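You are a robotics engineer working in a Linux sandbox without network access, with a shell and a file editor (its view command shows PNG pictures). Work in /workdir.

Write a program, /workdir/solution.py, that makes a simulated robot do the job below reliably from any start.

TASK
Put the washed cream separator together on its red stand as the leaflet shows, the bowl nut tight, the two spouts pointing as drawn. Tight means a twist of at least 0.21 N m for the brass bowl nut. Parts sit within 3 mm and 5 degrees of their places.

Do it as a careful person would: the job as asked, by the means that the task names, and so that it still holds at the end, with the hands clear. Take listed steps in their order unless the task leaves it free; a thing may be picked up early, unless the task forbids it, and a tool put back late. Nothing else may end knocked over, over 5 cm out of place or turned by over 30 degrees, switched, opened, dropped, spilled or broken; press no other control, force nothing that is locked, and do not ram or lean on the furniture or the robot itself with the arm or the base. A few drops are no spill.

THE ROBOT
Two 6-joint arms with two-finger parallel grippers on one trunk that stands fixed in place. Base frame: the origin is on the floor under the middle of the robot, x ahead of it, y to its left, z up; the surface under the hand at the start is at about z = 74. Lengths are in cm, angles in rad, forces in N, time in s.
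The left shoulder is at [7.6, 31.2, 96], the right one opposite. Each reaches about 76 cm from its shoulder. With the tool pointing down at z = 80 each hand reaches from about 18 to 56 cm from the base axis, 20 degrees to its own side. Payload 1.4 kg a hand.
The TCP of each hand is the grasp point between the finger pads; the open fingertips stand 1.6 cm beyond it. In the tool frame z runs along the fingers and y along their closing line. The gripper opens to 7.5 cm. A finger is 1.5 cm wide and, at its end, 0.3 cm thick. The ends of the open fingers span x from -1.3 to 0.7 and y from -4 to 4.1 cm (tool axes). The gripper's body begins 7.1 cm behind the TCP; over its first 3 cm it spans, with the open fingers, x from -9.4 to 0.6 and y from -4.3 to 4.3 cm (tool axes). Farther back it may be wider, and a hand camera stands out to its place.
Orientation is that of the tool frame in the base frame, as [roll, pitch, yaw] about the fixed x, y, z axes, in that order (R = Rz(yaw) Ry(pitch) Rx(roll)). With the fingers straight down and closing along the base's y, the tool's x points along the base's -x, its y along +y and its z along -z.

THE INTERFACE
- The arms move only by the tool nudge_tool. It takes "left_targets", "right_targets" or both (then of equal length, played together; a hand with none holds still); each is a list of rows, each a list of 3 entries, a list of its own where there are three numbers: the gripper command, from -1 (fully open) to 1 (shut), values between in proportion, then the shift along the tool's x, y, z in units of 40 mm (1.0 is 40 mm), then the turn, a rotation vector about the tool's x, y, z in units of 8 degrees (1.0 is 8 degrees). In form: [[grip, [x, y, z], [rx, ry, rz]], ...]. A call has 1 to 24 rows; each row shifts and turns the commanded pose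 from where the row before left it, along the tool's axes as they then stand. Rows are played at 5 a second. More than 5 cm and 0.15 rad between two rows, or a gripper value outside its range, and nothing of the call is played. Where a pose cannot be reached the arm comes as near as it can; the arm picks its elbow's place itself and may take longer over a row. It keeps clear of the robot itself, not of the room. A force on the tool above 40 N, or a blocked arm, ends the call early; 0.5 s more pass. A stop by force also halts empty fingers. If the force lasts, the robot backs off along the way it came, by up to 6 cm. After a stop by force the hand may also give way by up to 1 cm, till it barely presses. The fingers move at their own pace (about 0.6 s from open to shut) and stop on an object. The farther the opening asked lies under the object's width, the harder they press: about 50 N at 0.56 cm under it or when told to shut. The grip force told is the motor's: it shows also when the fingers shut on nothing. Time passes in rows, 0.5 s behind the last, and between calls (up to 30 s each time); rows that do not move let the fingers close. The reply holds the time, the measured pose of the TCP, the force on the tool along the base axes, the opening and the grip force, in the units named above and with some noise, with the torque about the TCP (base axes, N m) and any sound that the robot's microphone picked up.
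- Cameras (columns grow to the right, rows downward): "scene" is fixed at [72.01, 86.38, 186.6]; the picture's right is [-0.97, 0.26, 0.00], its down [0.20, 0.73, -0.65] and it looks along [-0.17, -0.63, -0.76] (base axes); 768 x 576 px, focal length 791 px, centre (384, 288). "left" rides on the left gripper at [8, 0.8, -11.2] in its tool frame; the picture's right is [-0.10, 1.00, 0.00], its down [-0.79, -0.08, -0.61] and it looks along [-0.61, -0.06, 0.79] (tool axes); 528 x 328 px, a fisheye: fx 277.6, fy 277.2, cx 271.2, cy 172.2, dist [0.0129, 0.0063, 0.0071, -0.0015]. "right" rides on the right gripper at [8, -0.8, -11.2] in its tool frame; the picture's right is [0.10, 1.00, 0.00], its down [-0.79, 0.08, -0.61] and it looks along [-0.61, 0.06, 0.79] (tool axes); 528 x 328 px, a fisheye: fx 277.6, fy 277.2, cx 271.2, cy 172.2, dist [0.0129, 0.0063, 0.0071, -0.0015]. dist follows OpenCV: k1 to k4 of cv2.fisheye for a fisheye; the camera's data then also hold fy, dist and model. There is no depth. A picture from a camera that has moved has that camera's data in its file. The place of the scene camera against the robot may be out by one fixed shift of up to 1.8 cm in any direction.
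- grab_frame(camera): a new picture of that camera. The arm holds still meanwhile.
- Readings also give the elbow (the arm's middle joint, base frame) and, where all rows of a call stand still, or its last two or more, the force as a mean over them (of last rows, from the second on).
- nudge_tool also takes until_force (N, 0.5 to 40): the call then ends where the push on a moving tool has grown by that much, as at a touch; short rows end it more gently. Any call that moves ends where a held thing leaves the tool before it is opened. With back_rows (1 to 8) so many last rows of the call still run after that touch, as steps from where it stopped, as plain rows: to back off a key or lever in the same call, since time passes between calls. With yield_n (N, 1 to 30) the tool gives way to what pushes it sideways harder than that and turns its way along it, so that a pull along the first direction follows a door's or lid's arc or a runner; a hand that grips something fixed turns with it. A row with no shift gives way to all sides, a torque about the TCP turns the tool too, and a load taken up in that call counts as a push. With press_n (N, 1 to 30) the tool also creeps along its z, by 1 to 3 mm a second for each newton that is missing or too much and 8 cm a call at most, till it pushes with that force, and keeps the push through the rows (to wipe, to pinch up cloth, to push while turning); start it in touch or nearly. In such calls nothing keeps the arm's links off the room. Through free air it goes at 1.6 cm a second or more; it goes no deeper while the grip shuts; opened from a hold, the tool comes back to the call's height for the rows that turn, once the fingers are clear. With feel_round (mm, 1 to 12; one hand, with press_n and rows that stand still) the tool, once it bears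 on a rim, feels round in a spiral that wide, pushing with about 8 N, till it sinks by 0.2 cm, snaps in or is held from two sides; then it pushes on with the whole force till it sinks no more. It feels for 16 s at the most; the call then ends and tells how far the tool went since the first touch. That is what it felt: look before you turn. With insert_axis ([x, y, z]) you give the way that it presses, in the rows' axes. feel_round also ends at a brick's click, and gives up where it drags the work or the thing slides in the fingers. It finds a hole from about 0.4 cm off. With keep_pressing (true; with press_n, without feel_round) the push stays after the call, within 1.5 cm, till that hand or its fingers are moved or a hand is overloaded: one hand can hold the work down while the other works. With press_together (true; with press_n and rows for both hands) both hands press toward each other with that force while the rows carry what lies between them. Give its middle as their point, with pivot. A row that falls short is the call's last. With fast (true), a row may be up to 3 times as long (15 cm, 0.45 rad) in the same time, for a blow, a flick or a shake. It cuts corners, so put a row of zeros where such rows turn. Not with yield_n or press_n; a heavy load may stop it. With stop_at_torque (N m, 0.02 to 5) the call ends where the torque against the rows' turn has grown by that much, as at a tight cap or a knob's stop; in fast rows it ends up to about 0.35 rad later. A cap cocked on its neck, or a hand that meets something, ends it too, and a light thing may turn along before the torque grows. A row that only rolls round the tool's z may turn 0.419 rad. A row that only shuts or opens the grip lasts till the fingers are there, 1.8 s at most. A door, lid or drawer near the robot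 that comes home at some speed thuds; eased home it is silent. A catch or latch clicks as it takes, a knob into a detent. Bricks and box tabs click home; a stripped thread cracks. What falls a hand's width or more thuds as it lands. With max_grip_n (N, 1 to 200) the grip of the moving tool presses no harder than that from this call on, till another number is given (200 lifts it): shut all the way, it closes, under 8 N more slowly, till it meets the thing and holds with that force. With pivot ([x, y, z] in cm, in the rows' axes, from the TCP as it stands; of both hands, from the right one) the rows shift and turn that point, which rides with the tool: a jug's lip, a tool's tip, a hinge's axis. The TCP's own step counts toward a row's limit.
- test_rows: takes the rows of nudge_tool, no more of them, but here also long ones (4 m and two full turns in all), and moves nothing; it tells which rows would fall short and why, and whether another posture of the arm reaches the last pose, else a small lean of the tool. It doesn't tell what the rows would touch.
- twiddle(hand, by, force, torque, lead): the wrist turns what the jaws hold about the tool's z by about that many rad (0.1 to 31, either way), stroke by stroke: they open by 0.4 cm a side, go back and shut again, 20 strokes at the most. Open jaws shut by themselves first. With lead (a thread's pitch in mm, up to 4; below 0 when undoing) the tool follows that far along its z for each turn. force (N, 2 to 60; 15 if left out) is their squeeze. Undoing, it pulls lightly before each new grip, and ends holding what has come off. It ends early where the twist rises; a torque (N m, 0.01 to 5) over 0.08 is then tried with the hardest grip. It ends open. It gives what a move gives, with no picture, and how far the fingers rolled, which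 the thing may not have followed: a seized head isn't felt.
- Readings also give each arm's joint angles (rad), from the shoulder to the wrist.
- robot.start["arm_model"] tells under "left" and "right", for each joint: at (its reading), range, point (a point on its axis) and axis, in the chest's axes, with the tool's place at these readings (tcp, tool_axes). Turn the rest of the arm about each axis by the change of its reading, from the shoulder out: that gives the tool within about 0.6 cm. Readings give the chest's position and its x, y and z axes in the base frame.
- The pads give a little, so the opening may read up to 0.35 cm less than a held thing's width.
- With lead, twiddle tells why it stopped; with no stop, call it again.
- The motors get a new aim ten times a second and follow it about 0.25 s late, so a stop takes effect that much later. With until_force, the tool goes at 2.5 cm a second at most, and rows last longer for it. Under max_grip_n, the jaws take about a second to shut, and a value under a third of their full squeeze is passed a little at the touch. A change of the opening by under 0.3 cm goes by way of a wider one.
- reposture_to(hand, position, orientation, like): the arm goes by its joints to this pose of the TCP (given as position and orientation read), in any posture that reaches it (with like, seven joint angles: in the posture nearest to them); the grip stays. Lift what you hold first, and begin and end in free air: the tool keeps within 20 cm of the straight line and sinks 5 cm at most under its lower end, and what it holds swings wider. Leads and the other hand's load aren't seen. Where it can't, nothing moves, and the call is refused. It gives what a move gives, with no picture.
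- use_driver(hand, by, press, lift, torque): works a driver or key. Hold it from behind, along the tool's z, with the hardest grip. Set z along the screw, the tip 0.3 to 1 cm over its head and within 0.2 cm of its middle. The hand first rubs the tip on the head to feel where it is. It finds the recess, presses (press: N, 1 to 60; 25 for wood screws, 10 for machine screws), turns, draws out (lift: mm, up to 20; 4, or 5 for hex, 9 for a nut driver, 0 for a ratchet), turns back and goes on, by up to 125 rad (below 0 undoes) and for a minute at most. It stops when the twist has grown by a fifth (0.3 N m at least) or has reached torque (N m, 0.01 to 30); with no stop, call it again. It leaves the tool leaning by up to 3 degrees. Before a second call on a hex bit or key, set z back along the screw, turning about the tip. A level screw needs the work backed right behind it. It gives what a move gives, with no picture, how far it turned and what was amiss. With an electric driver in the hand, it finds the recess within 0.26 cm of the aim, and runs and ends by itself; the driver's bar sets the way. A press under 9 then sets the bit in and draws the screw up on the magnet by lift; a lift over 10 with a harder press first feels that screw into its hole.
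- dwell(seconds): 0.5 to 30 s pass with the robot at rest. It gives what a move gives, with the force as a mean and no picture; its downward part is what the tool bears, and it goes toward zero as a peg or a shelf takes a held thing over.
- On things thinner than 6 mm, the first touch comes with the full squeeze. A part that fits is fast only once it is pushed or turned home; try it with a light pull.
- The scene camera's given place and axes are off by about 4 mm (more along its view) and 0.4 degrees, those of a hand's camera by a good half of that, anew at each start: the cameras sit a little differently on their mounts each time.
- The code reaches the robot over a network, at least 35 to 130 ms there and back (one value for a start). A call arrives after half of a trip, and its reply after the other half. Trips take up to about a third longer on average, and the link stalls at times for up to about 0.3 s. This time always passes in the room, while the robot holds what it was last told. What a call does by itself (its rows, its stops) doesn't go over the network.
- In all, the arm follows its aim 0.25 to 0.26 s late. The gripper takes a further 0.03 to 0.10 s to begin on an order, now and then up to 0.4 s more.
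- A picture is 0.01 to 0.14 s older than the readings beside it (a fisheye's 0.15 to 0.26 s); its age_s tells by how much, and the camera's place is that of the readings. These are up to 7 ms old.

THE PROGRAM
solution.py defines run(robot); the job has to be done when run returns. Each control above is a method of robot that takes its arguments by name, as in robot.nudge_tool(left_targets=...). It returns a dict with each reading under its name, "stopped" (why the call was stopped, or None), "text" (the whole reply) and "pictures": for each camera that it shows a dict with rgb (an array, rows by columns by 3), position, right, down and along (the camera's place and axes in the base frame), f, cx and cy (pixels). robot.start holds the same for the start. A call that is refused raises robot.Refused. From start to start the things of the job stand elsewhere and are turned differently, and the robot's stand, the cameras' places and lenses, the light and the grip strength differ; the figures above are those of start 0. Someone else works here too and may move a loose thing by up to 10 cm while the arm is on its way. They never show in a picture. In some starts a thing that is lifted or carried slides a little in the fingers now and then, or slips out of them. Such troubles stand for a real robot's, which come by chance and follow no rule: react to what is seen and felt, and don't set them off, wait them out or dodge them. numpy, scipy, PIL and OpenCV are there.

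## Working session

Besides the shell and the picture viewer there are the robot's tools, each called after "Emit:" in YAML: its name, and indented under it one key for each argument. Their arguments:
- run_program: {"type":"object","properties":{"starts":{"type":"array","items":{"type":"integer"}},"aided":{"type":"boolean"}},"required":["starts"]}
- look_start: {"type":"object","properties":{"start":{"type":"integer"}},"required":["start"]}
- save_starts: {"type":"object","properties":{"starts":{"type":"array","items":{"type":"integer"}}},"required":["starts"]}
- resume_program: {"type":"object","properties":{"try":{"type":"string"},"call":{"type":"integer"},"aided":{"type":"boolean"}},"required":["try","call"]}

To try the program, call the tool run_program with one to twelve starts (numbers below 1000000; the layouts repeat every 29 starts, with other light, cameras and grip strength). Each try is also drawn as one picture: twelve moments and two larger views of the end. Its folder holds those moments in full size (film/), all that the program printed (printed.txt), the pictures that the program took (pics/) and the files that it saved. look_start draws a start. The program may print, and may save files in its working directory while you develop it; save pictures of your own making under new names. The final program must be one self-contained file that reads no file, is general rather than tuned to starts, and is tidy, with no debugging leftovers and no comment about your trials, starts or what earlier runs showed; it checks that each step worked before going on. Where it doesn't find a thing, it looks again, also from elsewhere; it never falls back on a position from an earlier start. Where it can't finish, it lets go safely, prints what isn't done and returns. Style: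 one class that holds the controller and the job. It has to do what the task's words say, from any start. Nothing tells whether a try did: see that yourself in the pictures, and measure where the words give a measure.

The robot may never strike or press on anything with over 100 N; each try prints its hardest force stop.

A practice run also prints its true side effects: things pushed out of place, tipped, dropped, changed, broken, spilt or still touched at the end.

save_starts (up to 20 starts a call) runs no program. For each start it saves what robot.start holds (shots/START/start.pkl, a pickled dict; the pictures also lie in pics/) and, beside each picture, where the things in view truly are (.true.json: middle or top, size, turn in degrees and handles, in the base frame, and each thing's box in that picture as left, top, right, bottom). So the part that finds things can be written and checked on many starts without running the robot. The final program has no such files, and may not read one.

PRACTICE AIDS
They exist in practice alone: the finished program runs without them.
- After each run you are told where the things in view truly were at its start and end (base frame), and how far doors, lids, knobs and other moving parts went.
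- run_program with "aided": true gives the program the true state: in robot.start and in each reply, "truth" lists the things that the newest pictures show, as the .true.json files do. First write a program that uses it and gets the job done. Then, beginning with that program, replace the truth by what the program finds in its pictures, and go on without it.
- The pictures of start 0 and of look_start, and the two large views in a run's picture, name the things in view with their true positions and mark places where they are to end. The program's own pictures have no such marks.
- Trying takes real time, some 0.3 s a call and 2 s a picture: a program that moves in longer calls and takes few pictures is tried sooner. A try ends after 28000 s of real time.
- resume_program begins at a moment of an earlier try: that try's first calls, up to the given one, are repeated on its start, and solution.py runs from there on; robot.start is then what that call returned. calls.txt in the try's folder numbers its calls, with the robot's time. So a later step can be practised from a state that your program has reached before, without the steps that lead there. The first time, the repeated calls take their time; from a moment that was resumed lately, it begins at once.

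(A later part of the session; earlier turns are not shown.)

```bash
cd /workdir; cat dev/exp.py dev/mk.py dev/k5.py dev/k4.py dev/lib.py dev/ov.py dev/tr.py dev/nut.py dev/a1.py; ls runs/026_start21; du -sh runs; df -h /workdir | tail -1
```

```text
import pickle, time, base64, os, sys, traceback
np.set_printoptions(suppress=True,linewidth=220,precision=2)
NAMES={'bowl base':'base','black sealing ring':'ring','disc holder':'holder','bowl hood':'hood','white milk spout':'white spout','yellow cream spout':'yellow spout','blue float chamber':'chamber','orange float':'float','milk tank':'tank','brass bowl nut':'nut','black tank stopper':'plug'}
def truth_list(T):
    out=[]
    for t in (T['things'] if isinstance(T,dict) else T):
        if 'foot_top_z' not in t or 'yaw' not in t or 'centre' not in t: continue
        p=np.array(t['centre'][:2]+t['foot_top_z'][:1]); a=np.radians(t['yaw'])
        if 'spout' in t['name']: p-=2.85*heading(a)
        out.append((NAMES.get(t['name'],t['name']),p,a,t))
    return out
TR=open('trace.txt','w',buffering=1)
def T(*a): _print(*a,file=TR)
import builtins; _print=builtins.print
def print(*a,**k):
    _print(*a,**k)
    if TR is not sys.stdout: T('PRINT',*a)
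def f2(v,n=2): return '('+' '.join(f'{x:.{n}f}' for x in np.ravel(v))+')'
class Rec:
    def __init__(s,r): s.r=r; s.start=r.start; s.log=[('start',{},r.start,None)]; s.Refused=r.Refused; s.A=None; s.n0=0; s.truth=[]; s.views=[]
    def __getattr__(s,n):
        def f(**k):
            snap=s.A.snap() if n=='grab_frame' and s.A else None
            r=getattr(s.r,n)(**k); s.log.append((n,k,r,snap))
            if n=='grab_frame': s.truth=truth_list(r.get('truth',[]))
            return r
        return f
def _slim(o):
    return Record(**{k:v for k,v in vars(o).items() if k!='shape'})
class P_(pickle.Pickler):
    def persistent_id(s,o):
        if isinstance(o,Record) and hasattr(o,'gaps'):
            for k,v in SHAPES.items():
                if v is o: return ('S',k)
            for k,v in RESTS.items():
                if v is o: return ('R',k)
class U_(pickle.Unpickler):
    def persistent_load(s,i): return (SHAPES if i[0]=='S' else RESTS)[i[1]]
def unsnap(b,robot=None,cls=None):
    import io; cls=cls or Exp; A=cls.__new__(cls); A.__dict__.update(U_(io.BytesIO(b)).load()); A.robot=robot; return A
class Exp(Assembler):
    def snap(s):
        import io; b=io.BytesIO(); P_(b).dump({k:v for k,v in s.__dict__.items() if k not in('robot','readings')}|{'readings':{k:v for k,v in s.readings.items() if k!='pictures'}}); return b.getvalue()
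    def n(s): return s.robot.n0+len(s.robot.log)-1
    def ckpt(s,tag): open(f'ck_{tag}_{s.n()}.pkl','wb').write(s.snap()); T('CK',tag,s.n())
    def true_of(s,t):
        p=s.thing_pose(t)[:3,3]; c=[x for x in s.robot.truth if x[0]==t.kind]
        return min(c,key=lambda x:np.linalg.norm(x[1]-p)) if c else None
    def versus(s,t):
        F=s.thing_pose(t); x=s.true_of(t); o=f'{t.kind}{f2(F[:3,3])}'
        if lean(F)>.001: o+=f' lean{lean(F)/DEG:.1f}'
        if t.kind in('stand',*PIPES): o+=f' yaw{azimuth(F[:3,0])/DEG:.1f}±{t.yaw_doubt/DEG:.1f}'
        if x: o+=f' TRUE{f2(x[1]-F[:3,3])} tilt{x[3]["tilt"]}'+(f' yaw{x[3]["yaw"]}' if t.kind in (*PIPES,'nut') else '')
        if t.kind=='nut': o+=''.join(f' base{f2(b[1],1)} t{b[3]["tilt"]} y{b[3]["yaw"]}' for b in s.robot.truth if b[0]=='base')
        return o
    def note(s,h): 
        r=s.readings; return f"F{f2(r[h+'_wrist_force'],0)} Tz{r[h+'_ft_torque'][2]}/{r[OTHER[h]+'_ft_torque'][2]} w{r[h+'_width']} g{r[h+'_grip_force']} "+' '.join(l[:150] for l in r['text'].split('\n') if not l.startswith(('left_','right_','chest','time','left j','right j','stops so','truth','left j','right j')))
    def move(s,h,*legs,**k):
        ok=super().move(h,*legs,**k); g=legs[-1] if legs[-1].ndim==2 else legs[-1][-1]; e=s.miss(h,g)
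        T(s.n(),' ',h[0],sys._getframe(1).f_code.co_name,f2(g[:3,3],1),'miss',f2(e[:3]),f2(e[3:]/DEG,1),s.note(h)); return ok
    def shut(s,h,f): super().shut(h,f); T(s.n(),' ',h[0],'shut',s.note(h))
    def open_to(s,h,w): super().open_to(h,w); T(s.n(),' ',h[0],'open',s.note(h))
    def route(s,h,a,b):
        t=time.time(); r=super().route(h,a,b); T('    route risk %.2f legs %d top %.0f %.1fs'%(r.risk,len(r.legs),max(l[:,2,3].max() for l in r.legs),time.time()-t)); return r
    def plan(s,t,target):
        t0=time.time(); p=super().plan(t,target)
        if p.cost<1e9 and not getattr(s,'quiet',0): T('PLAN',t.kind,p.hand,'cost %.2f tilt %.0f askew %.0f floor %.1f'%(p.cost,np.arccos(-p.grip[2,2])/DEG,wrap(p.bearing-azimuth(s.place(t)-arm_base(p.hand)))/DEG,p.way.floor),f2(p.approach[:3,3],1),'%.1fs'%(time.time()-t0))
        return p
    def plan_turning(s,b,n):
        t0=time.time(); p=super().plan_turning(b,n); az=lambda h:azimuth(s.place(b)-arm_base(h)); s.focus=n
        T('TURNPLAN cost %.1f turner %s tilt %.0f from %.0f by %.0f | hold tilt %.0f askew %.0f back %.1f'%(p.cost,p.hand,np.arccos(-p.grip[2,2])/DEG,wrap(p.start-az(p.hand))/DEG,p.stroke/DEG,np.arccos(-p.hold[2,2])/DEG,wrap(bearing_of(p.hold)-az(OTHER[p.hand]))/DEG,np.hypot(*p.hold[:2,3])),'%.1fs'%(time.time()-t0)); return p
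    def pick(s,p): s.focus=p.thing; super().pick(p)
    def misfit(s,t,h):
        s.focus=t; n=s.n(); m=super().misfit(t,h); o=s.place(t)-s.place(s.named('stand')[0])
        T('MISFIT',t.kind,m if m is None else '%.2f'%m,f2(o-t.fitted.seat*UP),'lean',f2([lean(v.fits[t.slot.start].pose)/DEG for v in s.robot.views[n-s.n():] if seen(v,t)],1),s.versus(t)); return m
    def confirm(s,t):
        if t.seated is None and t.kind in ('ring',*INNER_PARTS):
            for so in (12,20):
                if t.seated is None: s.inspect(t,s.approach(s.place(t)+t.shape.height/2*UP,so),1.3)
            if t.seated is None: print('UNSEEN',t.kind); s.assume(t,s.target(t.fitted)); t.seated=True
        return super().confirm(t)
    def lower(s,h,target,aside):
        r=super().lower(h,target,aside); T('LOWER',target.kind,r,aside); return r
    def pointing_error(s,t):
        e=super().pointing_error(t); st=s.named('stand')[0]
        if t.kind in PIPES: T('POINT %.1f stand %.1f±%.1f'%(e/DEG,st.yaw/DEG,st.yaw_doubt/DEG),s.versus(t))
        return e
    def fit(s,step): T('STEP',step.kind,'t %.0f'%s.readings['time_s']); super().fit(step); s.ckpt(str(LEAFLET.index(step)))
    def plan_relay(s,t,step,later,spots):
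        if not spots: return super().plan_relay(t,step,later,spots)
        t0=time.time(); s.quiet=True; later.quiet=True; r=super().plan_relay(t,step,later,spots); s.quiet=False; later.quiet=False
        T('RELAY',t.kind,len(spots),'cost %.1f'%r.cost,f2(r.target.spot,0) if r.cost<1e9 else '','%.0fs'%(time.time()-t0)); return r
    def look(s,c,also=()):
        t0=time.time(); v=super().look(c,also); s.robot.views=s.robot.views[-3:]+[v]; sc=lambda t:('%.2f'%v.fits[t.slot.start].score if v.fits.get(t.slot.start) else '-')
        f=getattr(s,'focus',None)
        T(s.n(),'LOOK',c,'ok',sum(x is True for x in v.found.values()),'lost',[t.kind+sc(t) for t in s.things if seen(v,t) is False],*([seen(v,f),sc(f),s.versus(f)] if f else []))
        return v
def run(robot):
    R=Rec(robot)
    if CK:
        A=unsnap(base64.b64decode(CK),R); R.n0=CKN; A.readings=robot.start
    else: A=Exp(R)
    R.A=A; t0=time.time()
    try: job(A)
    except Exception: e=traceback.format_exc(); T(e); print(e[-400:])
    finally: pickle.dump(R.log,open('log.pkl','wb')); print('calls',A.n(),'real %.0f'%(time.time()-t0),'cpu %.0f'%time.process_time())
import sys,glob,base64
s=''.join(open(f).read() for f in sorted(glob.glob('/workdir/src/[a-m]_*.py')))+open('/workdir/dev/exp.py').read()+open(sys.argv[1]).read()
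if len(sys.argv)>2:
    f=glob.glob(sys.argv[2])[0]; n=int(f[:-4].split('_')[-1]); print(f,'call',n); s+=f"\nCK={base64.b64encode(open(f,'rb').read())!r}\nCKN={n}\n"
else: s+="\nCK=None\n"
open('/workdir/solution.py','w').write(s); compile(s,'s','exec')
def job(A):
    A.run(); A.focus=None; A.look('scene'); st=A.place(A.named('stand')[0])
    for t in A.things: T('END',A.versus(t),f2(A.place(t)-st))
def curve(A,h,sign,n):
    arm=A.arms[h]; P=A.place(A.named('nut')[0]).copy(); A.shut(h,200); T0=A.tool(h,arm.aim); b0=bearing_of(A.tool(h)); o=[]
    for k in range(n+1):
        A.play(h,[[1.,[0,0,0],[0,0,0]]]) if k==0 else Assembler.move(A,h,turned_about(T0,P,sign*k*3*DEG),rest=3)
        r=A.readings; o.append('%.0f:%.2f/%.2f'%(wrap(bearing_of(A.tool(h))-b0)/DEG,r[h+'_ft_torque'][2],r[OTHER[h]+'_ft_torque'][2]))
    T('CURVE',sign,*o); A.open_to(h,4.4); A.look(h)
def screw(s,plan,base,nut):
    Assembler.screw(s,plan,base,nut); h=plan.hand
    curve(s,h,-1,14); curve(s,h,1,14); curve(s,h,-1,4)
Exp.screw=screw
def job(A):
    A.survey(); A.ckpt('survey')
    for k in (0,1,10,11): A.fit(LEAFLET[k])
    A.tighten(); A.park('left'); A.park('right'); A.look('scene')
def job2(A):
    A.survey(); A.ckpt('survey'); A.fetch_early()
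    for step in LEAFLET[12:]: A.fit(step)
    A.park('left'); A.park('right'); A.look('scene')
job1=job
def job(A):
    p=np.round(A.readings['right_position'][0],2)
    (job1 if any(abs(p-x)<.05 for x in NUTS) else job2)(A)
NUTS=[29.44, 28.47, 29.7]
import pickle,json,glob,sys,time,os
sys.path.insert(0,'/workdir/dev')
from mont import mont
_s=''.join(open(f).read() for f in sorted(glob.glob('/workdir/src/[a-m]_*.py')))+open('/workdir/dev/exp.py').read().replace("open('trace.txt','w',buffering=1)","sys.stdout")
open('/workdir/v/all.py','w').write(_s)
exec(compile(_s,'/workdir/v/all.py','exec'))
def shot_truth(s):
    out=[]
    for f in glob.glob(f'/workdir/shots/{s}/pics/*.true.json'):
        for t in truth_list(json.load(open(f))['things']):
            if not any(o[0]==t[0] and np.linalg.norm(o[1]-t[1])<1 for o in out): out.append(t[:3])
    return out
def overlay(A,view,sc=2,gam=.7,things=None):
    im=cv2.resize((255*(view.rgb[...,::-1]/255.)**gam).astype(np.uint8),None,fx=sc,fy=sc,interpolation=cv2.INTER_CUBIC)
    for t in things or A.things:
        P,_=A.tracer(view,t)(A.thing_pose(t))
        for u in np.round((project(view,P)+.5)*sc-.5).astype(int): im[u[1],u[0]]=(255,0,255)
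    return im
def rundir(run): return glob.glob(f'/workdir/runs/{run}' if '_' in run else f'/workdir/runs/{run}*')[0]
_L={}
def getlog(run):
    if run not in _L: _L[run]=pickle.load(open(rundir(run)+'/log.pkl','rb'))
    return _L[run]
class Fake:
    n0=0; log=[0]; truth=[]; views=[]
    def __init__(s,r): s.r=r; s.truth=truth_list(r.get('truth',[]))
    def grab_frame(s,camera): return s.r
def at_view(run,i,cls=None):
    n,k,r,snap=getlog(run)[i]; return unsnap(snap,Fake(r),cls or Assembler),k['camera']
def replay_views(run):
    for i,(n,k,r,snap) in enumerate(getlog(run)):
        if n=='grab_frame' and snap: yield (i,*at_view(run,i))
def bright(im,g=.6): return (255*(im[...,::-1]/255.)**g).astype(np.uint8)
from lib import *
# ov.py run cols scale call...   (overlay after look; negative call = raw)
ims=[]
for i in map(int,sys.argv[4:]):
    A,c=at_view(sys.argv[1],abs(i)); v=A.look(c); sc=float(sys.argv[3])
    im=overlay(A,v,sc) if i>0 else cv2.resize(bright(v.rgb,.7),None,fx=sc,fy=sc,interpolation=cv2.INTER_CUBIC)
    cv2.putText(im,str(abs(i)),(4,16),0,.6,(0,255,255),1); ims.append(im)
mont(ims,'/workdir/v/a.jpg',int(sys.argv[2]))
import sys,pickle,numpy as np
L=pickle.load(open(f'/workdir/runs/{sys.argv[1]}/log.pkl','rb'))
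for i in map(int,sys.argv[3:]):
    T=L[i][2].get('truth',[]); T=T['things'] if isinstance(T,dict) else T
    for t in T:
        if any(k in t['name'] for k in sys.argv[2].split(',')): print(i,{k:v for k,v in t.items() if k not in('box','size','handles')})
import sys,re
for run in sys.argv[1:]:
    L=open(f'/workdir/runs/{run}/trace.txt').read().split('TURNPLAN',1)[1].split('\n'); print(run); o=''
    for l in L:
        if ' shut ' in l: o=l.split()[0]+' w'+re.search(r' w([\d.]+) g([\d.]+)',l)[1]+' g'+re.search(r' w([\d.]+) g([\d.]+)',l)[2]; nxt=True
        elif ' screw ' in l and o and nxt: m=re.search(r'F(\(.*?\)) Tz(\S+) w(\S+) g\S+ (.*)',l); o+=f' | F{m[1]} Tz{m[2]} w{m[3]} '+re.sub(r'.*row (\d+).*?: the (\w+).*',r'STOP\1 \2',m[4])[:30]; nxt=False
        elif 'LOOK' in l and o:
            m=re.search(r'nut\((.*?)\)(.*)',l); print(o,'|',m[1].split()[2],m[2][:70].replace('base','b')); o=''
        elif 'PRINT' in l or 'TURNPLAN' in l: print(l[:100])
from lib import *
for run in sys.argv[1:]:
    L=getlog(run); idx=[i for i,x in enumerate(L) if x[0]=='grab_frame' and x[3]]
    tr={}
    for i in idx:
        for t in truth_list(L[i][2]['truth']): tr[t[0]]=t[1]
    A,c=at_view(run,idx[-1]); A.look(c); st=A.named('stand')[0]; print(run,'stand',A.place(st))
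    for t in A.things:
        if t.fitted and t.kind in tr: print('  ',t.kind,'est rel stand',A.place(t)-A.place(st),'true',tr[t.kind],'true-est',tr[t.kind]-A.place(t))
calls.txt
ck_0_57.pkl
ck_10_418.pkl
ck_11_440.pkl
ck_12_780.pkl
ck_13_808.pkl
ck_14_836.pkl
ck_15_881.pkl
ck_16_912.pkl
ck_1_88.pkl
ck_2_116.pkl
ck_3_145.pkl
ck_4_173.pkl
ck_5_225.pkl
ck_6_256.pkl
ck_7_283.pkl
ck_8_310.pkl
ck_9_333.pkl
film
film.png
log.pkl
pics
printed.txt
solution.py
trace.txt
3.4G	runs
/dev/vda        252G  8.0G   74G  10% /
```

```bash
cd /workdir; cat runs/026_start21/printed.txt | head -40; grep -E "^(STEP|PRINT|MISFIT|LOWER|POINT|RELAY|TURNPLAN|END)" runs/026_start21/trace.txt | cut -c1-200
```

```text
Trying again: the base is not where it was.
Trying again: the hood is not where it was.
Trying again: the hood is not where it was.
Trying again: the plug does not go in.
Trying again: the plug does not go in.
Trying again: the plug is not seen in its seat.
Trying again: the plug is not where it was.
Trying again: the plug is not where it was.
Trying again: the plug is not where it was.
Trying again: the plug is not where it was.
Trying again: the plug is not where it was.
Stopped: the plug could not be fitted. Not done: plug.
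calls 1565 real 8846 cpu 1199
STEP base t 74
PRINT Trying again: the base is not where it was.
LOWER base True (0, 0)
MISFIT base 0.72 (-0.25 0.20 0.04) lean (1.1 7.9) base(53.74 8.69 81.84) TRUE(-0.74 -0.69 -0.04) tilt0
STEP ring t 242
LOWER ring True (0, 0)
MISFIT ring 0.78 (-0.03 -0.01 -0.03) lean (2.3) ring(53.81 8.42 82.58) TRUE(-0.71 -0.32 0.02) tilt0
STEP holder t 338
LOWER holder True (0, 0)
MISFIT holder 0.44 (-0.09 -0.02 0.13) lean (0.2) holder(53.81 8.20 83.14) TRUE(-0.71 -0.30 -0.14) tilt0
STEP silver disc t 429
LOWER silver disc True (0, 0)
MISFIT silver disc None (-0.05 0.04 -0.00) lean () silver disc(53.86 8.12 83.38) TRUE(-0.76 -0.12 0.02) tilt0
MISFIT silver disc 0.95 (-0.22 0.10 0.28) lean (1.4) silver disc(53.69 8.18 83.67) TRUE(-0.59 -0.18 -0.27) tilt0
STEP silver disc t 533
LOWER silver disc True (0, 0)
MISFIT silver disc 0.85 (-0.41 0.22 -0.56) lean (2.3) silver disc(53.48 8.25 83.22) TRUE(-0.48 -0.25 0.18) tilt0
STEP silver disc t 631
LOWER silver disc True (0, 0)
MISFIT silver disc 1.02 (-0.46 0.33 -0.81) lean (1.8) silver disc(53.31 8.36 83.34) TRUE(-0.31 -0.36 0.06) tilt0
LOWER silver disc True (0, 0)
MISFIT silver disc 0.94 (-0.44 0.31 -0.86) lean (2.3) silver disc(53.32 8.34 83.29) TRUE(-0.32 -0.34 0.11) tilt0
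STEP silver disc t 776
LOWER silver disc True (0, 0)
MISFIT silver disc 0.55 (0.05 0.08 0.17) lean (0.9) silver disc(53.83 8.08 84.69) TRUE(-0.63 -0.08 -0.09) tilt0
STEP silver disc t 863
LOWER silver disc True (0, 0)
MISFIT silver disc 0.56 (0.01 0.11 0.17) lean (0.8) silver disc(53.75 8.13 85.07) TRUE(-0.65 -0.13 -0.17) tilt0
STEP silver disc t 943
LOWER silver disc True (0, 0)
MISFIT silver disc 0.54 (-0.08 0.12 0.16) lean (0.6) silver disc(53.68 8.10 85.45) TRUE(-0.68 0.00 -0.15) tilt0
STEP brass disc t 1023
LOWER brass disc True (0, 0)
MISFIT brass disc 0.37 (0.05 0.08 0.04) lean (1.1) brass disc(53.85 8.06 85.71) TRUE(-0.85 0.04 -0.01) tilt0
STEP hood t 1098
PRINT Trying again: the hood is not where it was.
PRINT Trying again: the hood is not where it was.
LOWER hood True (0, 0)
MISFIT hood 0.40 (-0.04 -0.02 0.12) lean (1.0) hood(53.78 7.58 83.21) TRUE(-0.78 0.52 -0.11) tilt0
STEP nut t 1476
LOWER nut True (0, 0)
MISFIT nut 0.43 (0.07 0.06 0.07) lean (1.3) nut(53.89 7.63 90.05) base(53.0 8.0 81.8) t0 y-118.0
TURNPLAN cost 2.9 turner left tilt 63 from -5 by 60 | hold tilt 75 askew 62 back 0.4 1.6s
STEP white spout t 2248
LOWER white spout True (0, 0)
MISFIT white spout 1.05 (-0.09 0.21 0.18) lean (0.4 0.4) white spout(53.65 7.69 81.17) yaw89.1±0.5 TRUE(-0.55 0.26 -0.17) tilt0 yaw90.0
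LOWER white spout True (0, 0)
MISFIT white spout 0.93 (-0.07 0.19 0.09) lean (0.4 0.5) white spout(53.66 7.69 81.08) yaw90.1±2.5 TRUE(-0.51 0.26 -0.08) tilt0 yaw91.0
POINT 0.8 stand 180.2±0.5 white spout(53.67 7.65 81.08) yaw89.4±0.8 TRUE(-0.52 0.30 -0.08) tilt0 yaw91.0
STEP yellow spout t 2415
LOWER yellow spout True (0, 0)
MISFIT yellow spout 0.27 (0.01 0.07 0.08) lean (0.4 0.2) yellow spout(53.75 7.53 87.07) yaw-90.0±0.5 TRUE(-0.75 0.51 -0.07) tilt0 yaw-86.0
POINT 0.2 stand 180.2±0.5 yellow spout(53.75 7.53 87.07) yaw-90.0±0.5 TRUE(-0.75 0.51 -0.07) tilt0 yaw-86.0
STEP chamber t 2502
LOWER chamber True (0, 0)
MISFIT chamber 0.33 (-0.00 0.03 0.10) lean (0.4 0.4) chamber(53.75 7.50 90.49) TRUE(-0.75 0.50 -0.09) tilt0
STEP float t 2583
RELAY float 10 cost 4.7 (32 -3 74) 12s
LOWER float True (0, 0)
LOWER float True (0, 0)
MISFIT float 0.78 (0.25 -0.03 -0.01) lean (2.3) float(53.93 7.55 91.38) TRUE(-0.53 0.35 0.02) tilt0
STEP tank t 2731
LOWER tank True (0, 0)
MISFIT tank 0.95 (0.21 0.18 0.21) lean (0.2 0.4) tank(53.91 7.79 93.61) TRUE(-0.71 0.41 -0.21) tilt0
STEP plug t 2811
LOWER plug False (0, 0)
LOWER plug False (0, 0)
LOWER plug False (0.15, 0)
LOWER plug False (-0.15, 0)
LOWER plug False (0, 0.15)
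LOWER plug False (0, -0.15)
PRINT Trying again: the plug does not go in.
LOWER plug False (0, 0)
LOWER plug False (0, 0)
LOWER plug False (0.15, 0)
LOWER plug True (-0.15, 0)
LOWER plug False (0, 0)
LOWER plug False (0, 0)
LOWER plug False (0.15, 0)
LOWER plug False (-0.15, 0)
LOWER plug False (0, 0.15)
LOWER plug False (0, -0.15)
PRINT Trying again: the plug does not go in.
LOWER plug False (0, 0)
LOWER plug True (0, 0)
LOWER plug False (0, 0)
LOWER plug False (0, 0)
LOWER plug True (0.15, 0)
MISFIT plug None (0.34 0.01 -0.01) lean () plug(53.69 7.86 94.40) TRUE(0.21 2.54 -0.60) tilt86
MISFIT plug None (0.34 0.01 -0.01) lean () plug(53.68 7.86 94.40) TRUE(0.22 2.54 -0.60) tilt86
MISFIT plug None (0.34 0.01 -0.01) lean () plug(53.67 7.86 94.40) TRUE(0.23 2.54 -0.60) tilt86
PRINT Trying again: the plug is not seen in its seat.
PRINT Trying again: the plug is not where it was.
PRINT Trying again: the plug is not where it was.
PRINT Trying again: the plug is not where it was.
PRINT Trying again: the plug is not where it was.
PRINT Trying again: the plug is not where it was.
PRINT Stopped: the plug could not be fitted. Not done: plug.
END stand(53.28 7.98 74.02) yaw179.9±0.5 (0.00 0.00 0.00)
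END float(53.50 8.08 91.39) (0.23 0.10 17.37)
END chamber(53.49 7.96 90.46) TRUE(-0.19 -0.06 -0.06) tilt0 (0.22 -0.02 16.44)
END yellow spout(53.40 8.02 87.06) yaw-90.6±0.5 TRUE(-0.25 -0.07 -0.06) tilt0 yaw-89.0 (0.12 0.04 13.04)
END silver disc(53.20 8.11 85.30) (-0.07 0.12 11.28)
END silver disc(53.20 8.11 84.16) (-0.07 0.12 10.14)
END ring(53.34 8.07 82.66) (0.06 0.09 8.64)
END silver disc(53.20 8.11 84.55) (-0.07 0.12 10.53)
END silver disc(53.20 8.11 83.79) (-0.07 0.12 9.78)
END brass disc(53.20 8.11 85.69) (-0.07 0.12 11.67)
END silver disc(53.20 8.11 83.41) (-0.07 0.12 9.40)
END silver disc(53.20 8.11 84.92) (-0.07 0.12 10.91)
END white spout(53.32 8.01 81.03) yaw89.6±0.5 TRUE(-0.22 -0.06 -0.03) tilt0 yaw90.0 (0.04 0.03 7.01)
END tank(53.60 7.92 93.48) TRUE(-0.20 -0.02 -0.08) tilt0 (0.32 -0.07 19.46)
END holder(53.20 8.11 83.02) (-0.07 0.12 9.00)
END base(53.20 8.11 81.96) (-0.07 0.12 7.94)
END nut(53.30 8.14 89.18) (0.03 0.15 15.16)
END hood(53.10 8.13 83.20) (-0.18 0.15 9.18)
PRINT calls 1565 real 8846 cpu 1199
```

```bash
cd /workdir; python dev/nut.py 026_start21 | cut -c1-170 | head -70; python dev/nut.py 026_start3 | cut -c1-170| head -40;  python dev/nut.py 026_start25 | cut -c1-170| head -30
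```

```text
026_start21
452 w6.84 g51.2 | 90.09  b(53.0 8.0 81.8) t1 y-117.0
458 w2.82 g51.0 | F(-5 -1 1) Tz0.04/-0.03 w2.82  | 90.10  b(53.0 8.0 81.8) t1 y-117.0
465 w2.83 g50.7 | F(-5 -2 -2) Tz0.04/-0.05 w2.83  | 90.08  b(53.1 8.1 81.8) t0 y-118.0
472 w2.82 g51.1 | F(-4 -0 2) Tz0.06/-0.03 w2.82  | 90.07  b(53.1 8.0 81.8) t0 y-118.0
479 w2.83 g51.1 | F(-5 -0 1) Tz0.03/-0.07 w2.83  | 90.05  b(53.1 8.0 81.8) t1 y-118.0
485 w2.83 g50.9 | F(-5 -1 0) Tz-0.01/0.03 w2.83  | 90.03  b(53.0 8.1 81.8) t0 y-118.0
492 w2.84 g51.1 | F(-5 -1 -1) Tz0.06/0.04 w2.84  | 90.00  b(53.0 8.1 81.8) t0 y-118.0
499 w2.82 g50.5 | F(-6 -2 -1) Tz0.04/-0.08 w2.82  | 89.98  b(53.0 8.1 81.8) t0 y-118.0
505 w2.82 g51.2 | F(-7 -1 -1) Tz0.04/0.0 w2.82  | 89.96  b(53.1 8.0 81.8) t1 y-119.0
511 w2.88 g51.3 | F(0 -0 2) Tz0.09/0.02 w2.88  | 89.94  b(53.1 8.0 81.8) t1 y-119.0
518 w2.87 g51.3 | F(-6 -1 -0) Tz0.03/0.01 w2.87  | 89.91  b(53.0 8.0 81.8) t0 y-119.0
525 w2.85 g50.5 | F(-5 -2 -1) Tz0.06/0.01 w2.85  | 89.88  b(53.0 8.1 81.8) t0 y-119.0
532 w2.85 g51.6 | F(-4 -1 -1) Tz0.06/0.02 w2.85  | 89.86  b(53.1 8.0 81.8) t0 y-119.0
538 w2.87 g50.4 | F(-6 1 1) Tz0.05/0.04 w2.87  | 89.83  b(53.0 8.0 81.8) t0 y-120.0
545 w2.84 g50.9 | F(-5 -2 0) Tz0.03/-0.06 w2.84  | 89.81  b(53.0 8.1 81.8) t0 y-120.0
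552 w2.89 g50.8 | F(4 -0 2) Tz0.05/0.04 w2.89  | 89.79  b(53.1 8.0 81.8) t0 y-120.0
559 w2.88 g50.6 | F(-6 -1 -0) Tz0.03/-0.01 w2.88  | 89.77  b(53.1 8.1 81.8) t0 y-120.0
565 w2.88 g51.2 | F(-6 -2 -0) Tz0.07/-0.01 w2.88  | 89.74  b(53.1 8.1 81.8) t0 y-120.0
571 w2.88 g51.4 | F(-6 -1 1) Tz0.08/0.03 w2.88  | 89.71  b(53.0 8.0 81.8) t0 y-120.0
578 w2.89 g50.5 | F(-6 -1 -0) Tz0.05/0.02 w2.89  | 89.69  b(53.0 8.0 81.8) t0 y-121.0
584 w2.89 g50.8 | F(-6 -1 -0) Tz0.03/0.0 w2.89  | 89.66  b(53.1 8.1 81.8) t0 y-121.0
590 w2.92 g51.0 | F(-6 -3 -2) Tz0.02/0.0 w2.92  | 89.63  b(53.0 8.1 81.8) t0 y-121.0
596 w2.9 g51.0 | F(-6 -2 0) Tz0.03/0.02 w2.89  | 89.61  b(53.0 8.0 81.8) t0 y-121.0
602 w2.91 g51.1 | F(2 -1 3) Tz-0.01/0.0 w2.91  | 89.59  b(53.1 8.1 81.8) t0 y-121.0
608 w2.87 g51.5 | F(-0 -0 2) Tz0.05/0.0 w2.87  | 89.57  b(53.1 8.0 81.8) t0 y-122.0
615 w2.87 g51.6 | F(4 -1 2) Tz0.0/-0.01 w2.87  | 89.56  b(53.1 8.1 81.8) t0 y-122.0
622 w2.84 g51.4 | F(-6 -3 0) Tz0.04/-0.01 w2.84  | 89.52  b(53.0 8.1 81.8) t0 y-122.0
628 w2.84 g51.0 | F(-7 0 1) Tz0.08/-0.03 w2.84  | 89.50  b(53.1 8.0 81.8) t1 y-122.0
635 w2.85 g50.8 | F(-6 -2 0) Tz0.04/0.03 w2.85  | 89.47  b(53.0 8.1 81.8) t0 y-122.0
642 w2.84 g50.7 | F(-6 -3 -0) Tz0.06/0.0 w2.83  | 89.44  b(53.0 8.1 81.8) t0 y-122.0
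649 w2.84 g51.0 | F(-6 -0 -1) Tz0.02/0.02 w2.84  | 89.42  b(53.0 8.0 81.8) t0 y-122.0
655 w2.84 g51.1 | F(-7 0 0) Tz0.0/0.06 w2.84  | 89.40  b(53.1 8.0 81.8) t1 y-123.0
661 w2.83 g51.5 | F(-5 0 2) Tz0.04/-0.04 w2.83  | 89.35  b(53.1 8.0 81.8) t0 y-123.0
667 w2.81 g51.4 | F(-3 -1 1) Tz0.09/-0.06 w2.81  | 89.31  b(53.0 8.1 81.8) t0 y-123.0
673 w2.78 g50.8 | F(-7 -2 1) Tz0.0/0.03 w2.78  | 89.28  b(53.0 8.0 81.8) t0 y-123.0
680 w2.8 g51.9 | F(-6 -2 0) Tz0.04/-0.02 w2.8  | 89.27  b(53.0 8.1 81.8) t0 y-123.0
687 w2.82 g50.6 | F(-5 -3 -0) Tz0.05/0.02 w2.82  | 89.25  b(53.0 8.1 81.8) t0 y-123.0
694 w2.8 g51.5 | F(-6 -3 -1) Tz0.12/-0.12 w2.8  | 89.26  b(53.0 8.1 81.8) t1 y-123.0
701 w2.83 g50.7 | F(2 -1 1) Tz-0.15/0.08 w2.82 STOP3 torque | 89.28  b(53.1 8.1 81.8) t1 y-123.0
708 w2.87 g51.2 | F(4 1 1) Tz-0.11/0.05 w2.79 STOP3 torque | 89.28  b(53.1 8.1 81.7) t1 y-123.0
026_start3
357 w6.73 g50.4 | 90.16  b(53.0 2.9 81.8) t0 y-44.0
364 w2.83 g51.2 | F(0 -0 -1) Tz0.07/0.03 w2.83  | 90.10  b(53.0 2.9 81.8) t0 y-44.0
370 w2.85 g51.2 | F(-5 -4 3) Tz0.07/-0.06 w2.85  | 90.06  b(53.1 3.0 81.7) t1 y-44.0
376 w2.91 g50.8 | F(-4 -2 5) Tz0.1/-0.05 w2.91  | 90.02  b(53.1 3.1 81.7) t2 y-45.0
382 w2.9 g50.8 | F(-1 -1 0) Tz0.14/-0.11 w2.86  | 89.99  b(53.1 3.1 81.7) t2 y-45.0
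388 w2.83 g51.4 | F(-3 -0 3) Tz0.09/-0.08 w2.82  | 89.95  b(53.1 3.1 81.6) t3 y-45.0
395 w2.91 g50.5 | F(-7 -4 3) Tz0.12/-0.06 w2.9  | 89.93  b(53.1 3.1 81.6) t3 y-45.0
401 w2.82 g51.5 | F(-1 -1 2) Tz0.15/-0.06 w2.86  | 89.90  b(53.1 3.1 81.7) t3 y-45.0
406 w2.79 g51.1 | F(-2 -2 2) Tz0.15/-0.08 w2.81  | 89.87  b(53.1 3.1 81.6) t3 y-45.0
411 w2.87 g51.6 | F(-1 -0 1) Tz0.06/-0.04 w2.83  | 89.84  b(53.1 3.1 81.6) t3 y-45.0
416 w2.92 g51.1 | F(-3 -2 4) Tz0.14/-0.04 w2.93  | 89.81  b(53.1 3.1 81.6) t3 y-45.0
422 w2.81 g51.2 | F(-4 -2 5) Tz0.14/-0.08 w2.81  | 89.77  b(53.1 3.1 81.6) t3 y-45.0
427 w2.82 g50.9 | F(-3 -1 2) Tz0.1/-0.05 w2.79  | 89.76  b(53.1 3.1 81.6) t3 y-45.0
432 w2.82 g50.9 | F(-10 -5 5) Tz0.19/-0.12 w2.8  | 89.74  b(53.1 3.3 81.5) t5 y-45.0
438 w2.79 g51.3 | F(-6 -2 7) Tz0.22/-0.18 w2.79  | 89.70  b(53.2 3.4 81.4) t6 y-46.0
444 w2.8 g51.1 | F(-5 -2 0) Tz-0.03/0.0 w0.0 STOP8 held | 89.67  b(53.2 4.2 80.8) t17 y-45.0
PRINT Trying again: the fingers missed the nut.
TURNPLAN cost 2.8 turner right tilt 68 from 65 by 70 | hold tilt 78 askew -60 back 0.4 1.3s
450 w0.01 g39.4 | 89.66  b(53.0 3.0 81.8) t0 y-46.0
465 w6.72 g50.3 | 89.68  b(53.1 3.0 81.7) t1 y-47.0
473 w2.81 g50.6 | F(-6 -4 8) Tz0.16/-0.06 w2.81  | 89.67  b(53.1 3.2 81.5) t4 y-46.0
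479 w2.8 g51.3 | F(-7 -4 0) Tz0.16/-0.07 w2.8  | 89.64  b(53.1 3.3 81.5) t5 y-46.0
485 w2.91 g50.2 | F(-6 -3 2) Tz0.16/-0.09 w2.87  | 89.60  b(53.2 3.2 81.5) t5 y-46.0
492 w2.92 g50.6 | F(-5 -2 5) Tz0.14/-0.05 w2.91  | 89.58  b(53.2 3.2 81.6) t4 y-46.0
499 w2.82 g50.6 | F(-9 -5 4) Tz0.15/-0.11 w2.79  | 89.55  b(53.2 3.2 81.6) t4 y-46.0
505 w2.79 g50.7 | F(-5 -3 6) Tz0.18/-0.06 w2.81  | 89.49  b(53.2 3.3 81.5) t5 y-46.0
511 w2.79 g51.2 | F(-11 -6 6) Tz0.19/-0.18 w2.8  | 89.47  b(53.2 3.4 81.4) t6 y-46.0
517 w2.8 g51.1 | F(-6 -2 7) Tz0.23/-0.21 w2.8  | 89.44  b(53.2 3.4 81.4) t7 y-46.0
PRINT Trying again: the fingers missed the nut.
TURNPLAN cost 2.7 turner right tilt 68 from 65 by 70 | hold tilt 78 askew -70 back 0.4 1.4s
523 w0.01 g38.6 | 89.41  b(53.0 3.0 81.8) t0 y-46.0
537 w6.86 g50.3 | 89.42  b(53.0 3.0 81.8) t0 y-46.0
545 w2.88 g51.3 | F(-6 -2 6) Tz0.25/-0.23 w2.87  | 89.40  b(53.2 3.5 81.3) t8 y-46.0
PRINT Trying again: the fingers missed the nut.
PRINT Stopped: the bowl nut could not be tightened. Not done: nut, white spout, yellow spout, chambe
026_start25
368 w6.86 g58.8 | 90.15  b(48.0 -2.1 81.8) t0 y27.0
376 w2.86 g59.0 | F(4 2 0) Tz0.06/0.0 w2.86  | 90.13  b(48.0 -2.1 81.8) t0 y27.0
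382 w2.81 g59.2 | F(-0 -1 1) Tz0.13/-0.02 w2.81  | 90.13  b(48.1 -2.0 81.8) t1 y28.0
389 w2.84 g59.1 | F(-0 -0 4) Tz0.1/0.03 w2.84  | 90.09  b(48.1 -2.0 81.8) t0 y28.0
395 w2.89 g59.0 | F(1 2 4) Tz0.06/0.01 w2.89  | 90.10  b(48.1 -2.0 81.8) t0 y28.0
401 w2.79 g59.2 | F(-3 -2 7) Tz0.05/0.0 w2.79  | 90.06  b(48.1 -2.0 81.8) t1 y28.0
407 w2.86 g59.0 | F(-2 -1 2) Tz0.08/-0.05 w2.85  | 90.01  b(48.1 -2.0 81.8) t0 y28.0
413 w2.86 g58.9 | F(0 0 -0) Tz0.09/-0.02 w2.86  | 89.98  b(48.0 -2.1 81.8) t0 y28.0
419 w2.81 g59.2 | F(-2 -2 2) Tz0.05/-0.03 w2.81  | 89.95  b(48.0 -2.1 81.8) t0 y28.0
425 w2.85 g59.7 | F(-3 -3 2) Tz0.08/-0.02 w2.84  | 89.91  b(48.1 -2.0 81.8) t0 y29.0
431 w2.89 g59.6 | F(0 0 5) Tz0.11/0.03 w2.89  | 89.87  b(48.1 -2.1 81.8) t0 y29.0
437 w2.84 g59.5 | F(2 0 3) Tz0.11/0.06 w2.84  | 89.85  b(48.0 -2.1 81.8) t0 y29.0
443 w2.81 g59.0 | F(2 0 4) Tz0.1/0.03 w2.81  | 89.82  b(48.1 -2.0 81.8) t0 y29.0
449 w2.88 g59.1 | F(2 1 3) Tz0.06/0.04 w2.88  | 89.79  b(48.0 -2.1 81.8) t0 y29.0
455 w2.88 g59.2 | F(2 0 4) Tz0.1/0.03 w2.88  | 89.78  b(48.0 -2.1 81.8) t0 y29.0
461 w2.83 g58.9 | F(-1 -1 6) Tz0.05/-0.01 w2.83  | 89.74  b(48.1 -2.0 81.8) t0 y29.0
467 w2.87 g58.8 | F(1 1 5) Tz0.09/0.01 w2.87  | 89.72  b(48.1 -2.0 81.8) t0 y29.0
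473 w2.85 g58.8 | F(-1 -0 3) Tz0.1/-0.07 w2.85  | 89.68  b(48.1 -2.1 81.8) t0 y30.0
479 w2.81 g58.4 | F(1 1 4) Tz0.08/0.0 w2.81  | 89.65  b(48.1 -2.0 81.8) t0 y30.0
485 w2.81 g58.6 | F(-6 -3 3) Tz0.07/-0.05 w2.81  | 89.61  b(48.1 -2.0 81.8) t1 y30.0
491 w2.91 g59.1 | F(-2 -1 2) Tz0.07/0.02 w2.91  | 89.58  b(48.1 -2.0 81.8) t0 y30.0
497 w2.84 g58.9 | F(-2 -1 1) Tz0.07/-0.07 w2.84  | 89.54  b(48.0 -2.1 81.8) t0 y30.0
504 w2.81 g59.4 | F(0 1 -0) Tz0.09/-0.07 w2.81  | 89.51  b(48.0 -2.1 81.8) t0 y30.0
511 w2.88 g59.1 | F(-1 1 -1) Tz0.07/0.0 w2.88  | 89.47  b(48.0 -2.1 81.8) t0 y31.0
517 w2.89 g59.6 | F(-1 -0 3) Tz0.07/-0.02 w2.89  | 89.41  b(48.0 -2.1 81.8) t0 y31.0
524 w2.81 g58.6 | F(-0 -3 -1) Tz0.08/-0.05 w2.79  | 89.35  b(48.0 -2.1 81.8) t0 y31.0
530 w2.89 g59.3 | F(-2 -3 1) Tz0.06/-0.06 w2.89  | 89.31  b(48.0 -2.1 81.8) t0 y31.0
536 w2.91 g59.0 | F(0 0 2) Tz0.1/0.02 w2.91  | 89.27  b(48.0 -2.1 81.8) t0 y31.0
543 w2.79 g59.2 | F(1 -1 -2) Tz0.08/-0.03 w2.79  | 89.25  b(48.0 -2.1 81.8) t0 y32.0Traceback (most recent call last):
  File "/workdir/dev/nut.py", line 8, in <module>
    m=re.search(r'nut\((.*?)\)(.*)',l); print(o,'|',m[1].split()[2],m[2][:70].replace('base','b')); o=''
                                                    ~^^^
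TypeError: 'NoneType' object is not subscriptable
Traceback (most recent call last):
  File "/workdir/dev/nut.py", line 8, in <module>
    m=re.search(r'nut\((.*?)\)(.*)',l); print(o,'|',m[1].split()[2],m[2][:70].replace('base','b')); o=''
                                                    ~^^^
TypeError: 'NoneType' object is not subscriptable
Traceback (most recent call last):
  File "/workdir/dev/nut.py", line 8, in <module>
    m=re.search(r'nut\((.*?)\)(.*)',l); print(o,'|',m[1].split()[2],m[2][:70].replace('base','b')); o=''
                                                    ~^^^
TypeError: 'NoneType' object is not subscriptable
```

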